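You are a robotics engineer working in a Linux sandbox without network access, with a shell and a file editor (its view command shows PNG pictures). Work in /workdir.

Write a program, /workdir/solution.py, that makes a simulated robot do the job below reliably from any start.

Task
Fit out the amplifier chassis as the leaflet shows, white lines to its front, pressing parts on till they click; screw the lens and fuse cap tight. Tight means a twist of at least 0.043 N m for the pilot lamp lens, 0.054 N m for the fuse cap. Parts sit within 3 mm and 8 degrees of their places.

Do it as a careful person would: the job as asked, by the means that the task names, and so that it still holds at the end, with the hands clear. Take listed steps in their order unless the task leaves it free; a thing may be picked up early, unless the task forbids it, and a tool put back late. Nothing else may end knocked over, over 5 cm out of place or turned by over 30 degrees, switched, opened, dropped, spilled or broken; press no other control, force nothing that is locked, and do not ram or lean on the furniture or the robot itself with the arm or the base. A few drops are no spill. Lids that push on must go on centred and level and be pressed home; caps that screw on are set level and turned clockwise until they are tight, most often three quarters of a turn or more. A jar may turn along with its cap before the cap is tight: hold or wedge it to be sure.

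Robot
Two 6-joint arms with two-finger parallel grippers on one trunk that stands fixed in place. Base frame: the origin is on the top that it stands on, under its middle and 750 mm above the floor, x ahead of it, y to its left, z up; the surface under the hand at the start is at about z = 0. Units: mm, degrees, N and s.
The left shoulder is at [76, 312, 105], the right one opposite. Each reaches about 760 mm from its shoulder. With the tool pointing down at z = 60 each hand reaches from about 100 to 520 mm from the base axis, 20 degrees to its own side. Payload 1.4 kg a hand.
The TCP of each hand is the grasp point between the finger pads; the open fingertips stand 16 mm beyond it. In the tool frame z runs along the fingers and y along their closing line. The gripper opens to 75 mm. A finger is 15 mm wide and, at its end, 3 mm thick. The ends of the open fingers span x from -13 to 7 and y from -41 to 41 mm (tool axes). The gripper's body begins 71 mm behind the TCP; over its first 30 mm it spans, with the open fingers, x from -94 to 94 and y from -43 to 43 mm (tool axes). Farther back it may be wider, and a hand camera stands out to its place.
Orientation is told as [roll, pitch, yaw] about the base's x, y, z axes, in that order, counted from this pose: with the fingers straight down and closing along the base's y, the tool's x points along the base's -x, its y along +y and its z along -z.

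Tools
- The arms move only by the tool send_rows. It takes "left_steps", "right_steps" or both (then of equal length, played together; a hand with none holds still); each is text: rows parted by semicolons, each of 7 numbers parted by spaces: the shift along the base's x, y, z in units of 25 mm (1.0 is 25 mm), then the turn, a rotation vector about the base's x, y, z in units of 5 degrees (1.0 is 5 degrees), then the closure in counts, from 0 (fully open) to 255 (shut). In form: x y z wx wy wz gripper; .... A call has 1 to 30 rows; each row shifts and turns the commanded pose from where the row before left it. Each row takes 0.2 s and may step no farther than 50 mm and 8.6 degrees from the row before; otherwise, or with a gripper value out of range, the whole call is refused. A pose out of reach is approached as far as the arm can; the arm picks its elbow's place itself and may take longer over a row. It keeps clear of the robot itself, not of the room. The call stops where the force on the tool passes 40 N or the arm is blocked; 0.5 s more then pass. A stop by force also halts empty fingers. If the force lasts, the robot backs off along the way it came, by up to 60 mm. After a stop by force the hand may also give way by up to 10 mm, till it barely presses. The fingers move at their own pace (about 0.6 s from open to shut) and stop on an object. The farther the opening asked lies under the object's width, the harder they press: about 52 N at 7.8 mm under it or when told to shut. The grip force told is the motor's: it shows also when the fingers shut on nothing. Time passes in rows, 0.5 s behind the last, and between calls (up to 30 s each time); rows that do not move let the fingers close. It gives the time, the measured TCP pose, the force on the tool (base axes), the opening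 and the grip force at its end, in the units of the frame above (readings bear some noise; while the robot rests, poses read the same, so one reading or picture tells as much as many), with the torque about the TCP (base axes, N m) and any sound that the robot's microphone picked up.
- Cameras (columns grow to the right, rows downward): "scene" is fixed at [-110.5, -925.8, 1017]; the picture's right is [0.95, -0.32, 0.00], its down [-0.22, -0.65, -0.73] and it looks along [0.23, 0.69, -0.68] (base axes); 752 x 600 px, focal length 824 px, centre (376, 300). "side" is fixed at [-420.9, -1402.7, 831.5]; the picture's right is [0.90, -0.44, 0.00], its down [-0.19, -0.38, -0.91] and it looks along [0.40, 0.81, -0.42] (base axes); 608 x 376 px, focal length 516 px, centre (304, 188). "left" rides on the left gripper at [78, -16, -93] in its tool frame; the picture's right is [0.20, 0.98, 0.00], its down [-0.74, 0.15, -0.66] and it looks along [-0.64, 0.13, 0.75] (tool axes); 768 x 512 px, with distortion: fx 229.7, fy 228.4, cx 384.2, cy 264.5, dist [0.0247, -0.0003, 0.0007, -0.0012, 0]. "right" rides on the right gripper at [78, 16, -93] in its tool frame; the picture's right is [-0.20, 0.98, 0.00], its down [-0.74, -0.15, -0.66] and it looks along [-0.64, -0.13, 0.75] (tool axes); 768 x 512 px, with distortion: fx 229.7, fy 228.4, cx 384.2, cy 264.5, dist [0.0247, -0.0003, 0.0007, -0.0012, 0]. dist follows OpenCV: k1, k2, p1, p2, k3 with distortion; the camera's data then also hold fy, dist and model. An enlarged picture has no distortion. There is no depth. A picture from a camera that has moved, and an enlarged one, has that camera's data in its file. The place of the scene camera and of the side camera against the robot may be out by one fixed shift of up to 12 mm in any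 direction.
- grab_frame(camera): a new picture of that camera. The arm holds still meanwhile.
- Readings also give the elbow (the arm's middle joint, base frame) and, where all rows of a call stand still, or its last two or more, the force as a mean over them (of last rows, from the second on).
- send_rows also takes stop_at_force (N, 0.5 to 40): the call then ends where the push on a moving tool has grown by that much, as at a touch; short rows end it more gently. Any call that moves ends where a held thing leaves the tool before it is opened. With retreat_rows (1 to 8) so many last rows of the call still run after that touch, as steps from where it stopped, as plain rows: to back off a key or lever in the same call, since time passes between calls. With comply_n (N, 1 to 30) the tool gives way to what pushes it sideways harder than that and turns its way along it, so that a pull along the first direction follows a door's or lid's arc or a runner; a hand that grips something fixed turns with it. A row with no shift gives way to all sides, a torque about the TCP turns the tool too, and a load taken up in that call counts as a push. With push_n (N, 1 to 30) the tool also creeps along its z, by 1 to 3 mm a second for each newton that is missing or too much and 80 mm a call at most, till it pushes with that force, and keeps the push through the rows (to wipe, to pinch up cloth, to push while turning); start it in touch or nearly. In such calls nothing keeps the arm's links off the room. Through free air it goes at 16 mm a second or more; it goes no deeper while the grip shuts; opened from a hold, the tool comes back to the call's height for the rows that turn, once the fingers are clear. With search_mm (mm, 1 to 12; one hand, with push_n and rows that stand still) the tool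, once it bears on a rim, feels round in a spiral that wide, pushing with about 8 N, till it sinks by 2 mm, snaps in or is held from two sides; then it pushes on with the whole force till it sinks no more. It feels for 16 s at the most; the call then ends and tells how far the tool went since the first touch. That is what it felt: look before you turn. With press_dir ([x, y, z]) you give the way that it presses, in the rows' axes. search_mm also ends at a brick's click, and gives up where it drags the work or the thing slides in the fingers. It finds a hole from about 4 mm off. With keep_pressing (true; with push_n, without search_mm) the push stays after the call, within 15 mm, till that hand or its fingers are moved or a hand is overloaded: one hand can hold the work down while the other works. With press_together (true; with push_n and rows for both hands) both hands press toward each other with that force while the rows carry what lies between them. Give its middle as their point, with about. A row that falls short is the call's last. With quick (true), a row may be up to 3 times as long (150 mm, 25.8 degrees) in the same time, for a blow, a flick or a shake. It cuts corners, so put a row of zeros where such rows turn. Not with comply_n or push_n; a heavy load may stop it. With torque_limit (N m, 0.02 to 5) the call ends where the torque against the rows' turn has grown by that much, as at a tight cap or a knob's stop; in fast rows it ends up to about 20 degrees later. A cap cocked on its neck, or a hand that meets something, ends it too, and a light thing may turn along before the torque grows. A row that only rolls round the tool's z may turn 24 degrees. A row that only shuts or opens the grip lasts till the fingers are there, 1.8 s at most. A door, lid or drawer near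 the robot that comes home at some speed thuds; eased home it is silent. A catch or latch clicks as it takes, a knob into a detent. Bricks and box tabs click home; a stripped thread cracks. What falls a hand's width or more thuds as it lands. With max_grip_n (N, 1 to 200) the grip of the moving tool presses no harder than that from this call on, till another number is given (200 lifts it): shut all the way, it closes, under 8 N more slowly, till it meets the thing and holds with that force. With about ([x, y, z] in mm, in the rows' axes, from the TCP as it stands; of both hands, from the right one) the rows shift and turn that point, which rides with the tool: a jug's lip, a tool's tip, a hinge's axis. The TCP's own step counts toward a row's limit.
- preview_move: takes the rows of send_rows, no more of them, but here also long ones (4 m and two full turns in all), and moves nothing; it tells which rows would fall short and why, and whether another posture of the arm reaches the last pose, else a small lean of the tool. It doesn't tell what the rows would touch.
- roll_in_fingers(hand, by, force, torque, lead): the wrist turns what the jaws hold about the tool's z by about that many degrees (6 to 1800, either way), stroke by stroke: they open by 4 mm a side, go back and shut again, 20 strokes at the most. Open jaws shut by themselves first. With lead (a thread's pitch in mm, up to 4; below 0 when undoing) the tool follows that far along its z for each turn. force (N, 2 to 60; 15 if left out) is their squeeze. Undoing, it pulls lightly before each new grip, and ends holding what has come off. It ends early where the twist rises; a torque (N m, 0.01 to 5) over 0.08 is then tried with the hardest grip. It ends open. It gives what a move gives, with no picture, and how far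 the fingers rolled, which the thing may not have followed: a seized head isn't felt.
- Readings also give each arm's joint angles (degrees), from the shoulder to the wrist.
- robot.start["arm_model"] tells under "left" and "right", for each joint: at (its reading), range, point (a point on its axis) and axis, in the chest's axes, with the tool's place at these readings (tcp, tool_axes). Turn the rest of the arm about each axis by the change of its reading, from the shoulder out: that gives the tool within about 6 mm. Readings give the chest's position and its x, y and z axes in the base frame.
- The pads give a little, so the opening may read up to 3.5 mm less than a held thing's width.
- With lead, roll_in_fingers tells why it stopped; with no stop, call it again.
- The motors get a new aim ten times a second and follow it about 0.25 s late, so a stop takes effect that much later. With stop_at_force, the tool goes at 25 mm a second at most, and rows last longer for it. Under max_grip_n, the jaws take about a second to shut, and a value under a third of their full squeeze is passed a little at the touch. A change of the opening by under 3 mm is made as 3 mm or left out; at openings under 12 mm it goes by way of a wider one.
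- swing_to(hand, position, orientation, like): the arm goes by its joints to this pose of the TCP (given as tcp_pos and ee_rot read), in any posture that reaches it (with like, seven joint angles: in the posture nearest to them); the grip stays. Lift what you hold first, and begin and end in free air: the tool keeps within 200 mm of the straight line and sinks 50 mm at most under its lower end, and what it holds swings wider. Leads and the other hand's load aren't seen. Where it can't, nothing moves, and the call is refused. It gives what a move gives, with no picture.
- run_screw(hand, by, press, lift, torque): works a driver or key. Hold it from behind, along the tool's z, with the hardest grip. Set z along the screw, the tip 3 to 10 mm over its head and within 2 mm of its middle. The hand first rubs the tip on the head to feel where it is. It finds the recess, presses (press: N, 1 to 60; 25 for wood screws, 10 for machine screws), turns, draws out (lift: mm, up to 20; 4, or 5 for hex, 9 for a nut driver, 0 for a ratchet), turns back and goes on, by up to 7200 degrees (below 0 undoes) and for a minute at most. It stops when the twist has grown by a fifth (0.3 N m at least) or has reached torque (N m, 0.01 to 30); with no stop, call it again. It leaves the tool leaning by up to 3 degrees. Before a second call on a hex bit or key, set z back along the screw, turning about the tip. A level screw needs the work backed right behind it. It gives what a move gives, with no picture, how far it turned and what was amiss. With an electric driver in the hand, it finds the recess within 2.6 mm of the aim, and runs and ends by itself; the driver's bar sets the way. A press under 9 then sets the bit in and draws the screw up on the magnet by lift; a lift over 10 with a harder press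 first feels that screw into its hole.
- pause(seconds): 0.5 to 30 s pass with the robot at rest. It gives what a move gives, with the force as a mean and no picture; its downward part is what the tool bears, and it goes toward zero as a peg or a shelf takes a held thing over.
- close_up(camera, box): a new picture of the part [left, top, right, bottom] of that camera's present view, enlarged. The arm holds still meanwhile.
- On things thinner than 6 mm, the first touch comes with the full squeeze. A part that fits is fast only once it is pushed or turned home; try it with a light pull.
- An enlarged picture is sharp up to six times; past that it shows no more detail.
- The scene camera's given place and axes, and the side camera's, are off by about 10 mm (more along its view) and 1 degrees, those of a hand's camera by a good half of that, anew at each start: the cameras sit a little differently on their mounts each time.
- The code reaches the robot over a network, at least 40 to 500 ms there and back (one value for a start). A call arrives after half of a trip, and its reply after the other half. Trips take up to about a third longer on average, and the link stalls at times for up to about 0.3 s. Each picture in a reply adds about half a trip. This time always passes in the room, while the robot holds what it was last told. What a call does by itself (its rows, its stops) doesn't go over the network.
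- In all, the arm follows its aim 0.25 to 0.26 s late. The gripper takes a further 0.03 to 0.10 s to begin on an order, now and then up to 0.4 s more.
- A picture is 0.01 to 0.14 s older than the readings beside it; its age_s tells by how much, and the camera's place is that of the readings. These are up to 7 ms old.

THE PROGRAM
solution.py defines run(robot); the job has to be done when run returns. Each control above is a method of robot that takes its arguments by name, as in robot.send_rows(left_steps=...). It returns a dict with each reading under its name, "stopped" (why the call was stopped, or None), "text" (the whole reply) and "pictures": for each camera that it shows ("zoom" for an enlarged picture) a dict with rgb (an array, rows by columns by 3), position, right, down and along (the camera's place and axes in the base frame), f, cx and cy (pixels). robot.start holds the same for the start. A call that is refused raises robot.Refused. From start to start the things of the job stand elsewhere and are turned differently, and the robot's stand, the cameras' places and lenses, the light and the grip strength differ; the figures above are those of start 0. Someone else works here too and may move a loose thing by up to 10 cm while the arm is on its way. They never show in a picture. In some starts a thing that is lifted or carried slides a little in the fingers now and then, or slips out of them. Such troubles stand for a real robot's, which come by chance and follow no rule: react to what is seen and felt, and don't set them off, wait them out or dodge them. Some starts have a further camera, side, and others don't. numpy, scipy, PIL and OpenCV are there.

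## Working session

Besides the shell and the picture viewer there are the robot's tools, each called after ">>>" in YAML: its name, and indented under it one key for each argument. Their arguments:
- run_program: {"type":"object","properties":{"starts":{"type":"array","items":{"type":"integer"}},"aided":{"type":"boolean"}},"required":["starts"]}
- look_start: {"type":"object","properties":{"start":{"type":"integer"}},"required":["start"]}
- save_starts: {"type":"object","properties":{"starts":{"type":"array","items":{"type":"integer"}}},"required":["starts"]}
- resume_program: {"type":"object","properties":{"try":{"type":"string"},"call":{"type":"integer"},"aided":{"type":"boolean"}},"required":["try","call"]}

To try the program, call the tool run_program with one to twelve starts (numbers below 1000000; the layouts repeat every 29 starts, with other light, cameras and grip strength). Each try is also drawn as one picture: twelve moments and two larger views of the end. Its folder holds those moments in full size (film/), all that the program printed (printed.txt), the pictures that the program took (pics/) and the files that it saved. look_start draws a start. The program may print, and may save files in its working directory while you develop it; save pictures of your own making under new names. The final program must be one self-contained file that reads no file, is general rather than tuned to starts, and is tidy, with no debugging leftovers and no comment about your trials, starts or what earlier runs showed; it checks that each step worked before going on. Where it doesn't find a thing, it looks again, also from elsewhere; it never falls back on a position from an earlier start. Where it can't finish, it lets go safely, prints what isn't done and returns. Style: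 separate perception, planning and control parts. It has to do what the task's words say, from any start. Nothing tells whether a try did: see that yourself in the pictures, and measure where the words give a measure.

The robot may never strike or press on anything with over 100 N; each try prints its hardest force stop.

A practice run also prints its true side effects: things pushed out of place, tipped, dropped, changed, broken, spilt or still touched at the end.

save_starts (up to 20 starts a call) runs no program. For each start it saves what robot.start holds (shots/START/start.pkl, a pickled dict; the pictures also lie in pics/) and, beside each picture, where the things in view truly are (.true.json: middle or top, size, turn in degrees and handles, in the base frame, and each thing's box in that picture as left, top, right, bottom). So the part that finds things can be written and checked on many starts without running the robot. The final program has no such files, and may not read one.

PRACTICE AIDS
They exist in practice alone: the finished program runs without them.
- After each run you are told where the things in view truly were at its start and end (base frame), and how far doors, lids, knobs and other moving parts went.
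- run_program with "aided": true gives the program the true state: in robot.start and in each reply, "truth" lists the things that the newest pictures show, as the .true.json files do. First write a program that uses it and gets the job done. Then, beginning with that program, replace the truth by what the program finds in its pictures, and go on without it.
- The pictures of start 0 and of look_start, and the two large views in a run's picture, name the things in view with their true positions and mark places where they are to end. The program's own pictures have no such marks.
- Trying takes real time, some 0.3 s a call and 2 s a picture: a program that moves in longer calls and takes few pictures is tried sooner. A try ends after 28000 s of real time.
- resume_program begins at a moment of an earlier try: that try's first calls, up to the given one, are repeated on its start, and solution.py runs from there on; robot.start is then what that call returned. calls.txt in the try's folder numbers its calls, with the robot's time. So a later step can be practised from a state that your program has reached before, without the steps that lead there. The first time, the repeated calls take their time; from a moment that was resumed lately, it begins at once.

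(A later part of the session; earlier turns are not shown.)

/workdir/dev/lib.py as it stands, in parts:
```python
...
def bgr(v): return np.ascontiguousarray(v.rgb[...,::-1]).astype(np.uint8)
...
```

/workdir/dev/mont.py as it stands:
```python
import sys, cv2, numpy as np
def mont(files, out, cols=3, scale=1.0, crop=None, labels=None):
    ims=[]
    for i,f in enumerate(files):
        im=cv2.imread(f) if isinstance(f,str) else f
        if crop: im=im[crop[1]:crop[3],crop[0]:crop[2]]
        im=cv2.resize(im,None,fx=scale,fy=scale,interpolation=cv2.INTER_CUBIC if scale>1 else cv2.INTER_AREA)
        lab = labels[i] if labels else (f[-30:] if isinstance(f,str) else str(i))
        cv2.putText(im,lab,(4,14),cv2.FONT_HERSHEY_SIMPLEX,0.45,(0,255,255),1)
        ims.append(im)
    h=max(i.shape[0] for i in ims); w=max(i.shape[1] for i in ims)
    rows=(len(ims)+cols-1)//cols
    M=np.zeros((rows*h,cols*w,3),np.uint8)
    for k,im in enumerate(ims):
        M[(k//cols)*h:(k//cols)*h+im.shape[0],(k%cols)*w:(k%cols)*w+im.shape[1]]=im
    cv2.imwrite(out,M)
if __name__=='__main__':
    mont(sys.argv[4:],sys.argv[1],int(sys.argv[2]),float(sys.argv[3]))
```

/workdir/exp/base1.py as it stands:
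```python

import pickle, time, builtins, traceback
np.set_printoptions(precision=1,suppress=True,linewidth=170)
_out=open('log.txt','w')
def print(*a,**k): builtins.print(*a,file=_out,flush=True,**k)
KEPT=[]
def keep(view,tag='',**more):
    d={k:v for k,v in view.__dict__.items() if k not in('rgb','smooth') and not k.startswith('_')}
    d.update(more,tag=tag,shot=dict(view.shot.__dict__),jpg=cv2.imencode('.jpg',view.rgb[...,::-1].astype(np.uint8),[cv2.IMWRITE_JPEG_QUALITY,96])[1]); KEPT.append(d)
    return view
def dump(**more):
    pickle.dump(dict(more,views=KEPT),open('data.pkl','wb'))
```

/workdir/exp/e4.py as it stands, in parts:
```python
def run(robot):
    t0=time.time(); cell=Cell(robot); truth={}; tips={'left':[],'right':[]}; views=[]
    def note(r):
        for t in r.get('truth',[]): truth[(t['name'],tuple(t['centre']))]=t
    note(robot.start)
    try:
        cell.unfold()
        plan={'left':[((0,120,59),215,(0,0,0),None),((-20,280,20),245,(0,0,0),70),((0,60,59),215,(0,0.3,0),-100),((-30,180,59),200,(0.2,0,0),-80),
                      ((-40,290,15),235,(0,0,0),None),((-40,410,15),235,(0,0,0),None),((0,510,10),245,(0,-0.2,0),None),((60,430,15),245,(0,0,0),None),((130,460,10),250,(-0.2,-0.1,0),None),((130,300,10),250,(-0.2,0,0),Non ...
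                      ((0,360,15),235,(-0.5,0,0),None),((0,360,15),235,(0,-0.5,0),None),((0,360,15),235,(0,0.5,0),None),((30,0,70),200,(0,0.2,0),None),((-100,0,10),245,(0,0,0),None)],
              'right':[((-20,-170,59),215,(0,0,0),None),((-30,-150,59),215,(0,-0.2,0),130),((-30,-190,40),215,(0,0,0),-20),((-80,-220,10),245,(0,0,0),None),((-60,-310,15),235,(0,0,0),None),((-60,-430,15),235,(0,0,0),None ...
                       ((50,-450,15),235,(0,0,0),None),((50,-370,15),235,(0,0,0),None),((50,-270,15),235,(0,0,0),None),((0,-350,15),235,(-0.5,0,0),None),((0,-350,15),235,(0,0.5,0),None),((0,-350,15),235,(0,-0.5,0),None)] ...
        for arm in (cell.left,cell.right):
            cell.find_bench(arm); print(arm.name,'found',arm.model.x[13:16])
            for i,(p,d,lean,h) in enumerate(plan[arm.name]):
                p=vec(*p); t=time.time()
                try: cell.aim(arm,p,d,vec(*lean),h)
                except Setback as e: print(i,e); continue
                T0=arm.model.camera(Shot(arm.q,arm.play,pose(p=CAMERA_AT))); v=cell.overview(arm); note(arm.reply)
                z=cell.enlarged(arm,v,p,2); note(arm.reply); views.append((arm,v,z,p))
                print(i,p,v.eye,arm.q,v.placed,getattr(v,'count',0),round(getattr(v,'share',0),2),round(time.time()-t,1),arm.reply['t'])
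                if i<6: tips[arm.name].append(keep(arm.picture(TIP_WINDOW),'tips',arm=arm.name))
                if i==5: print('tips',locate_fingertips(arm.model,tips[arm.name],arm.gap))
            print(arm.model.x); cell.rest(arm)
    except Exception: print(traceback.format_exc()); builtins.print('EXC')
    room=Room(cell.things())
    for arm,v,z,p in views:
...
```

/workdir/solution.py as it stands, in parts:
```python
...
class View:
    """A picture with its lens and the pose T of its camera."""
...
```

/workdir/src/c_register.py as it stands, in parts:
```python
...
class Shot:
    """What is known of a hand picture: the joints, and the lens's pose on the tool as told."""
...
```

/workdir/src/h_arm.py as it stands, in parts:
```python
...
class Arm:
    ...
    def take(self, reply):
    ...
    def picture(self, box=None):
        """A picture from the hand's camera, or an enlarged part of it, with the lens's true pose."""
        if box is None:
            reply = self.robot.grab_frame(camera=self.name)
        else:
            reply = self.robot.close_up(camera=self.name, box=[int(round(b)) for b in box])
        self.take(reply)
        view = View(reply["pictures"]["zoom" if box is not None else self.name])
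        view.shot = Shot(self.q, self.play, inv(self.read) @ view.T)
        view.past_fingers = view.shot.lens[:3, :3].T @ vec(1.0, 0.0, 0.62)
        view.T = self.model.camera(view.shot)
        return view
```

>>> run_program:
  starts: [0,9,7]
  aided: true

```text
start 0: the program ran to its end; ended at 6 s after 4 calls; force stops 0; side effects: none; picture: runs/009_start0/film.png
truly, at the start (base frame, mm): mains fuse middle [217.0, 347.0, 25.0], turned -90.0 degrees; power tube middle [416.0, 348.0, 16.0], turned -5.0 degrees; power tube middle [417.0, 586.0, 16.0], turned -165.0 degrees; rectifier tube middle [275.0, 530.0, 25.0], turned 125.0 degrees; filter capacitor middle [216.0, 414.0, 25.0], turned 41.0 degrees; preamp tube middle [270.0, 452.0, 42.0], turned -90.0 degrees; preamp tube middle [206.0, 528.0, 19.0], turned -173.0 degrees; preamp tube middle [216.0, 473.0, 19.0], turned -31.0 degrees; tube shield middle [227.0, -267.0, 21.0], turned -52.0 degrees; tube shield middle [339.0, -287.0, 41.0], turned -90.0 degrees; tube shield middle [339.0, -339.0, 41.0], turned -90.0 degrees; fuse cap middle [166.0, -270.0, 22.0], turned 172.0 degrees; pilot lamp lens middle [232.0, -184.0, 17.0], turned 0.0 degrees; amplifier knob middle [327.0, -145.0, 18.0], turned -45.0 degrees; amplifier knob middle [329.0, -224.0, 18.0], turned -97.0 degrees; amplifier knob middle [276.0, -243.0, 18.0], turned -80.0 degrees
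truly, at the end (base frame, mm): mains fuse middle [217.0, 347.0, 25.0], turned -90.0 degrees; power tube middle [416.0, 348.0, 16.0], turned -5.0 degrees; power tube middle [417.0, 586.0, 16.0], turned -165.0 degrees; rectifier tube middle [275.0, 530.0, 25.0], turned 125.0 degrees; filter capacitor middle [216.0, 414.0, 25.0], turned 41.0 degrees; preamp tube middle [270.0, 452.0, 42.0], turned -90.0 degrees; preamp tube middle [206.0, 528.0, 19.0], turned -173.0 degrees; preamp tube middle [216.0, 473.0, 19.0], turned -31.0 degrees; tube shield middle [227.0, -267.0, 21.0], turned -52.0 degrees; tube shield middle [339.0, -287.0, 41.0], turned -90.0 degrees; tube shield middle [339.0, -339.0, 41.0], turned -90.0 degrees; fuse cap middle [166.0, -270.0, 22.0], turned 172.0 degrees; pilot lamp lens middle [232.0, -184.0, 17.0], turned 0.0 degrees; amplifier knob middle [327.0, -145.0, 18.0], turned -45.0 degrees; amplifier knob middle [329.0, -224.0, 18.0], turned -97.0 degrees; amplifier knob middle [276.0, -243.0, 18.0], turned -80.0 degrees
EXC
wall 7

start 9: the program ran to its end; ended at 7 s after 4 calls; force stops 0; side effects: none; picture: runs/009_start9/film.png
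truly, at the start (base frame, mm): power tube middle [223.0, 648.0, 25.0], turned -31.0 degrees; power tube middle [293.0, 450.0, 49.0], turned 34.0 degrees; rectifier tube middle [298.0, 670.0, 22.0], turned 67.0 degrees; filter capacitor middle [272.0, 604.0, 25.0], turned -131.0 degrees; preamp tube middle [210.0, 587.0, 19.0], turned 49.0 degrees; preamp tube middle [381.0, 419.0, 10.0], turned -39.0 degrees; preamp tube middle [215.0, 491.0, 19.0], turned -18.0 degrees; tube shield middle [339.0, -135.0, 41.0], turned -90.0 degrees; tube shield middle [339.0, -187.0, 41.0], turned -90.0 degrees; tube shield middle [298.0, -250.0, 21.0], turned -156.0 degrees; fuse cap middle [155.0, -28.0, 22.0], turned -154.0 degrees; pilot lamp lens middle [339.0, -84.0, 17.0], turned -90.0 degrees; amplifier knob middle [276.0, -47.0, 18.0], turned -70.0 degrees; amplifier knob middle [250.0, -98.0, 18.0], turned -39.0 degrees; amplifier knob middle [276.0, -143.0, 18.0], turned -80.0 degrees; amplifier knob middle [235.0, -156.0, 18.0], turned 89.0 degrees
truly, at the end (base frame, mm): mains fuse middle [217.0, 447.0, 25.0], turned -90.0 degrees; power tube middle [223.0, 648.0, 25.0], turned -31.0 degrees; power tube middle [293.0, 450.0, 49.0], turned 34.0 degrees; rectifier tube middle [298.0, 670.0, 22.0], turned 67.0 degrees; filter capacitor middle [272.0, 604.0, 25.0], turned -131.0 degrees; preamp tube middle [210.0, 587.0, 19.0], turned 49.0 degrees; preamp tube middle [381.0, 419.0, 10.0], turned -39.0 degrees; preamp tube middle [215.0, 491.0, 19.0], turned -18.0 degrees; tube shield middle [339.0, -135.0, 41.0], turned -90.0 degrees; tube shield middle [339.0, -187.0, 41.0], turned -90.0 degrees; tube shield middle [298.0, -250.0, 21.0], turned -156.0 degrees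; fuse cap middle [155.0, -28.0, 22.0], turned -154.0 degrees; pilot lamp lens middle [339.0, -84.0, 17.0], turned -90.0 degrees; amplifier knob middle [276.0, -47.0, 18.0], turned -70.0 degrees; amplifier knob middle [250.0, -98.0, 18.0], turned -39.0 degrees; amplifier knob middle [276.0, -143.0, 18.0], turned -80.0 degrees
EXC
wall 8

start 7: the program ran to its end; ended at 7 s after 4 calls; force stops 0; side effects: none; picture: runs/009_start7/film.png
truly, at the start (base frame, mm): mains fuse middle [217.0, 297.0, 25.0], turned -90.0 degrees; power tube middle [191.0, 394.0, 24.0], turned 96.0 degrees; power tube middle [331.0, 301.0, 51.0], turned -120.0 degrees; rectifier tube middle [331.0, 475.0, 56.0], turned -75.0 degrees; filter capacitor middle [246.0, 488.0, 25.0], turned -36.0 degrees; preamp tube middle [208.0, 423.0, 19.0], turned -90.0 degrees; preamp tube middle [212.0, 334.0, 19.0], turned -145.0 degrees; preamp tube middle [270.0, 302.0, 42.0], turned -90.0 degrees; tube shield middle [339.0, -285.0, 41.0], turned -90.0 degrees; tube shield middle [339.0, -337.0, 41.0], turned -90.0 degrees; tube shield middle [207.0, -296.0, 21.0], turned 17.0 degrees; fuse cap middle [169.0, -242.0, 22.0], turned 139.0 degrees; pilot lamp lens middle [339.0, -234.0, 17.0], turned -90.0 degrees; amplifier knob middle [244.0, -197.0, 18.0], turned 147.0 degrees; amplifier knob middle [318.0, -196.0, 18.0], turned 171.0 degrees; amplifier knob middle [276.0, -293.0, 18.0], turned -80.0 degrees
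truly, at the end (base frame, mm): mains fuse middle [217.0, 297.0, 25.0], turned -90.0 degrees; power tube middle [191.0, 394.0, 24.0], turned 96.0 degrees; power tube middle [331.0, 301.0, 51.0], turned -120.0 degrees; rectifier tube middle [331.0, 475.0, 56.0], turned -75.0 degrees; filter capacitor middle [246.0, 488.0, 25.0], turned -36.0 degrees; preamp tube middle [208.0, 423.0, 19.0], turned -90.0 degrees; preamp tube middle [212.0, 334.0, 19.0], turned -145.0 degrees; preamp tube middle [270.0, 302.0, 42.0], turned -90.0 degrees; tube shield middle [339.0, -285.0, 41.0], turned -90.0 degrees; tube shield middle [339.0, -337.0, 41.0], turned -90.0 degrees; tube shield middle [207.0, -296.0, 21.0], turned 17.0 degrees; fuse cap middle [169.0, -242.0, 22.0], turned 139.0 degrees; pilot lamp lens middle [339.0, -234.0, 17.0], turned -90.0 degrees; amplifier knob middle [244.0, -197.0, 18.0], turned 147.0 degrees; amplifier knob middle [318.0, -196.0, 18.0], turned 171.0 degrees; amplifier knob middle [276.0, -293.0, 18.0], turned -80.0 degrees
EXC
wall 7
```

```bash
cd /workdir; cat runs/009_start0/log.txt runs/009_start7/log.txt
```

```text
Traceback (most recent call last):
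  File "solution.py", line 1055, in run
    cell.find_bench(arm); print(arm.name,'found',arm.model.x[13:16])
    ~~~~~~~~~~~~~~~^^^^^
  File "solution.py", line 1027, in find_bench
    if self.overview(arm).placed:
       ~~~~~~~~~~~~~^^^^^
  File "solution.py", line 1003, in overview
    view = arm.picture()
  File "solution.py", line 939, in picture
    self.take(reply)
    ~~~~~~~~~^^^^^^^
  File "solution.py", line 855, in take
    self.read = pose_from_reading(reply[f"{self.name}_tcp_pos"], reply[f"{self.name}_ee_rot"])
                                  ~~~~~^^^^^^^^^^^^^^^^^^^^^^^^
KeyError: 'left_tcp_pos'

Traceback (most recent call last):
  File "solution.py", line 1055, in run
    cell.find_bench(arm); print(arm.name,'found',arm.model.x[13:16])
    ~~~~~~~~~~~~~~~^^^^^
  File "solution.py", line 1027, in find_bench
    if self.overview(arm).placed:
       ~~~~~~~~~~~~~^^^^^
  File "solution.py", line 1003, in overview
    view = arm.picture()
  File "solution.py", line 939, in picture
    self.take(reply)
    ~~~~~~~~~^^^^^^^
  File "solution.py", line 855, in take
    self.read = pose_from_reading(reply[f"{self.name}_tcp_pos"], reply[f"{self.name}_ee_rot"])
                                  ~~~~~^^^^^^^^^^^^^^^^^^^^^^^^
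KeyError: 'left_tcp_pos'
```

```bash
cd /workdir; python3 - <<'E'
s=open('/workdir/src/h_arm.py').read()
s=s.replace("        self.take(reply)\n        view = View(","        view = View(")
open('/workdir/src/h_arm.py','w').write(s)
s=open('/workdir/exp/e4.py').read()
s=s.replace("; note(arm.reply)","").replace("    note(robot.start)\n","""    note(robot.start)
    class W:
        def __getattr__(s,n):
            f=getattr(robot,n)
            if n not in('grab_frame','close_up'): return f
            def g(**k):
                r=f(**k); note(r); return r
            return g
    cell.left.robot=cell.right.robot=W()
""")
open('/workdir/exp/e4.py','w').write(s)
E
cat src/*.py exp/base1.py exp/e4.py > solution.py
```

```text
(no output)
```

>>> run_program:
  starts: [9]
  aided: true

```text
start 9: the program ran to its end; ended at 141 s after 105 calls; force stops 0; side effects: none; picture: runs/010_start9/film.png
truly, at the start (base frame, mm): power tube middle [223.0, 648.0, 25.0], turned -31.0 degrees; power tube middle [293.0, 450.0, 49.0], turned 34.0 degrees; rectifier tube middle [298.0, 670.0, 22.0], turned 67.0 degrees; filter capacitor middle [272.0, 604.0, 25.0], turned -131.0 degrees; preamp tube middle [210.0, 587.0, 19.0], turned 49.0 degrees; preamp tube middle [381.0, 419.0, 10.0], turned -39.0 degrees; preamp tube middle [215.0, 491.0, 19.0], turned -18.0 degrees; tube shield middle [339.0, -135.0, 41.0], turned -90.0 degrees; tube shield middle [339.0, -187.0, 41.0], turned -90.0 degrees; tube shield middle [298.0, -250.0, 21.0], turned -156.0 degrees; fuse cap middle [155.0, -28.0, 22.0], turned -154.0 degrees; pilot lamp lens middle [339.0, -84.0, 17.0], turned -90.0 degrees; amplifier knob middle [276.0, -47.0, 18.0], turned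 -70.0 degrees; amplifier knob middle [250.0, -98.0, 18.0], turned -39.0 degrees; amplifier knob middle [276.0, -143.0, 18.0], turned -80.0 degrees; amplifier knob middle [235.0, -156.0, 18.0], turned 89.0 degrees
truly, at the end (base frame, mm): mains fuse middle [217.0, 447.0, 25.0], turned -90.0 degrees; power tube middle [223.0, 648.0, 25.0], turned -31.0 degrees; power tube middle [293.0, 450.0, 49.0], turned 34.0 degrees; rectifier tube middle [298.0, 670.0, 22.0], turned 67.0 degrees; filter capacitor middle [272.0, 604.0, 25.0], turned -131.0 degrees; preamp tube middle [210.0, 587.0, 19.0], turned 49.0 degrees; preamp tube middle [381.0, 419.0, 10.0], turned -39.0 degrees; preamp tube middle [215.0, 491.0, 19.0], turned -18.0 degrees; tube shield middle [339.0, -135.0, 41.0], turned -90.0 degrees; tube shield middle [339.0, -187.0, 41.0], turned -90.0 degrees; tube shield middle [298.0, -250.0, 21.0], turned -156.0 degrees; fuse cap middle [155.0, -28.0, 22.0], turned -154.0 degrees; pilot lamp lens middle [339.0, -84.0, 17.0], turned -90.0 degrees; amplifier knob middle [276.0, -47.0, 18.0], turned -70.0 degrees; amplifier knob middle [250.0, -98.0, 18.0], turned -39.0 degrees; amplifier knob middle [276.0, -143.0, 18.0], turned -80.0 degrees
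wall 200
```

```bash
cd /workdir; cat runs/010_start9/log.txt
```

```text
left found [ -4.5 -77.2  -1.6]
0 [  0. 120.  59.] [ -3.4 115.2 272.2] [-29.6  -8.  106.4  79.1 -19.1  59.9] True 222 0.78 8.3 12.3
1 [-20. 280.  20.] [-20.2 279.2 259.6] [ 70.5   2.9  98.6  75.   18.5 -50.8] True 258 0.84 9.4 20.0
2 [ 0. 60. 59.] [ -0.3 119.4 263.8] [-25.8 -14.7 104.2  84.4   3.5  77.4] True 236 0.79 8.1 27.9
3 [-30. 180.  59.] [  9.9 176.1 253.8] [-12.9  -6.2 106.7  84.2  -9.3  76.4] True 212 0.83 3.6 31.0
4 [-40. 290.  15.] [-38.5 288.1 248.3] [ 16.7 -10.3 111.8  78.7 -10.6  90.9] True 215 0.86 3.7 33.8
5 [-40. 410.  15.] [-41.5 405.7 248.7] [ 38.6   4.7 101.7  78.2 -20.1 111.8] True 88 0.82 3.6 37.0
tips True
6 [  0. 510.  10.] [-13.8 435.2 238.1] [ 38.   21.3  90.5  75.2 -31.2  96.7] False 0 0 4.1 40.5
7 [ 60. 430.  15.] [ 61.8 432.  255.2] [ 33.8  14.9  84.8  63.1  -5.1 108.6] True 104 0.82 4.3 44.0
8 [130. 460.  10.] [ 84.2 433.7 252.9] [ 32.3  18.8  80.   63.7  -5.  108.1] True 113 0.78 3.6 46.1
9 [130. 300.  10.] [ 77.7 298.7 250.5] [ 57.6  15.9  88.7  82.1  18.5 -76.9] True 365 0.69 11.6 54.8
10 [ 50. 290.  15.] [ 47.6 289.2 245.7] [ 59.7  17.4  87.9  82.6  18.5 -59.8] True 251 0.78 4.4 57.2
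11 [  0. 360.  15.] [-106.   365.5  221.9] [56.7 20.3 74.9 81.5  7.4 40.8] True 218 0.78 6.9 61.9
12 [  0. 360.  15.] [ -3.1 261.6 221.7] [ 44.8  18.5  78.   79.2  -7.9 -14.6] True 182 0.87 4.7 65.0
13 [  0. 360.  15.] [-17.4 442.7 230.4] [44.3 23.1 69.9 81.9  6.3 88.6] True 174 0.87 6.8 69.6
14 [30.  0. 70.] [ 26.2  43.2 259.3] [ 17.4   0.8 104.7  83.7  18.8 -56.8] True 202 0.8 7.9 74.8
15 [-100.    0.   10.] [-100.     1.7  250.6] [  5.  -18.3 120.6  82.6  20.1 -40.3] True 95 0.82 4.9 77.6
[ -0.   -0.1  -0.4  -1.8   0.2   0.2   0.    0.2   0.1   0.7   1.1   0.5   0.   -6.6 -79.6  -0.8   0.1  -1.2  -0.   -2.2   2.8   3.9   0.2  -0.2   0.7]
right found [ -0.2 -78.7  -1.6]
0 [ -20. -170.   59.] [ -18.3 -168.   279.4] [ 42.1   5.   88.7  77.9  -8.3 102.6] True 94 0.79 6.7 88.5
1 [ -30. -150.   59.] [ -30.1 -195.2  263.1] [ 79.5  23.9  62.6  74.8  10.4 -55.8] True 228 0.63 9.7 95.7
2 [ -30. -190.   40.] [ -32.1 -184.8  254.4] [ 40.7   3.7  95.4  80.  -10.6 100.2] True 94 0.78 8.6 103.1
3 [ -80. -220.   10.] [ -80.5 -216.8  255. ] [ 41.5   4.7  94.7  79.5 -11.1  72.1] True 103 0.86 4.2 106.1
4 [ -60. -310.   15.] [ -62.6 -305.5  249.2] [ 28.    4.5  96.1  81.2 -10.1  42.6] True 63 0.89 4.1 108.9
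5 [ -60. -430.   15.] [ -63.8 -432.   247.4] [ 49.9  -2.9 103.2  79.8  18.8 -24. ] False 49 0.8 5.2 113.6
tips True
6 [  50. -450.   15.] [  48.1 -454.8  244.9] [ 41.    1.6 103.8  71.7  19.4 -63.9] False 0 0 4.5 117.2
7 [  50. -370.   15.] [  49.9 -375.7  246. ] [ 55.4   2.7  98.6  78.5   9.3 -78.9] False 50 0.68 3.6 119.9
8 [  50. -270.   15.] [  55.3 -273.1  244.4] [  67.1    4.4  100.7   80.8   17.3 -111.3] False 59 0.53 4.3 123.0
9 [   0. -350.   15.] [-106.4 -354.6  219.2] [ 72.7   8.4 100.   79.4  16.5 -16.4] False 42 0.6 5.7 127.0
10 [   0. -350.   15.] [   2.3 -250.3  221.7] [ 78.7  17.5  97.3  80.7  23.5 -81.5] False 51 0.63 6.2 130.9
11 [   0. -350.   15.] [  -2.6 -454.8  217.8] [ 41.2 -10.2 107.6  74.4  -7.6 -63.8] False 40 0.62 5.5 134.8
[ -0.    0.1   1.    0.8  -0.2  -0.5   0.    0.1   0.1   0.7   0.2   0.1  -0.   10.2 -79.9   1.2  -0.   -1.3  -0.    2.7   3.    7.5  -0.4  -0.3   0. ]
```

```bash
cd /workdir; cat >> dev/lib.py <<'E'
def thaw(d):
    v=View.__new__(View); v.__dict__.update({k:x for k,x in d.items() if k!='jpg'})
    v.rgb=cv2.imdecode(d['jpg'],1)[...,::-1].astype(np.float32); v.smooth=cv2.GaussianBlur(v.rgb,(0,0),0.7)
    s=Shot.__new__(Shot); s.__dict__.update(d['shot']); v.shot=s; return v
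def data(d):
    return pickle.load(open(d+'/data.pkl','rb'))
def views(d,tag=None,arm=None):
    return [thaw(v) for v in data(d)['views'] if (tag is None or v['tag']==tag) and (arm is None or v.get('arm')==arm)]
E
python3 - <<'E'
exec(open('/workdir/dev/lib.py').read())
V=views('runs/010_start9','zoom')
mont([np.clip(bgr(V[i])*1.4,0,255).astype(np.uint8) for i in (4,5,6,7,8,9,10,12,20,21,22,23,24,25,27)],'v/m1.png',3,0.66)
E
```

```text
(no output)
```

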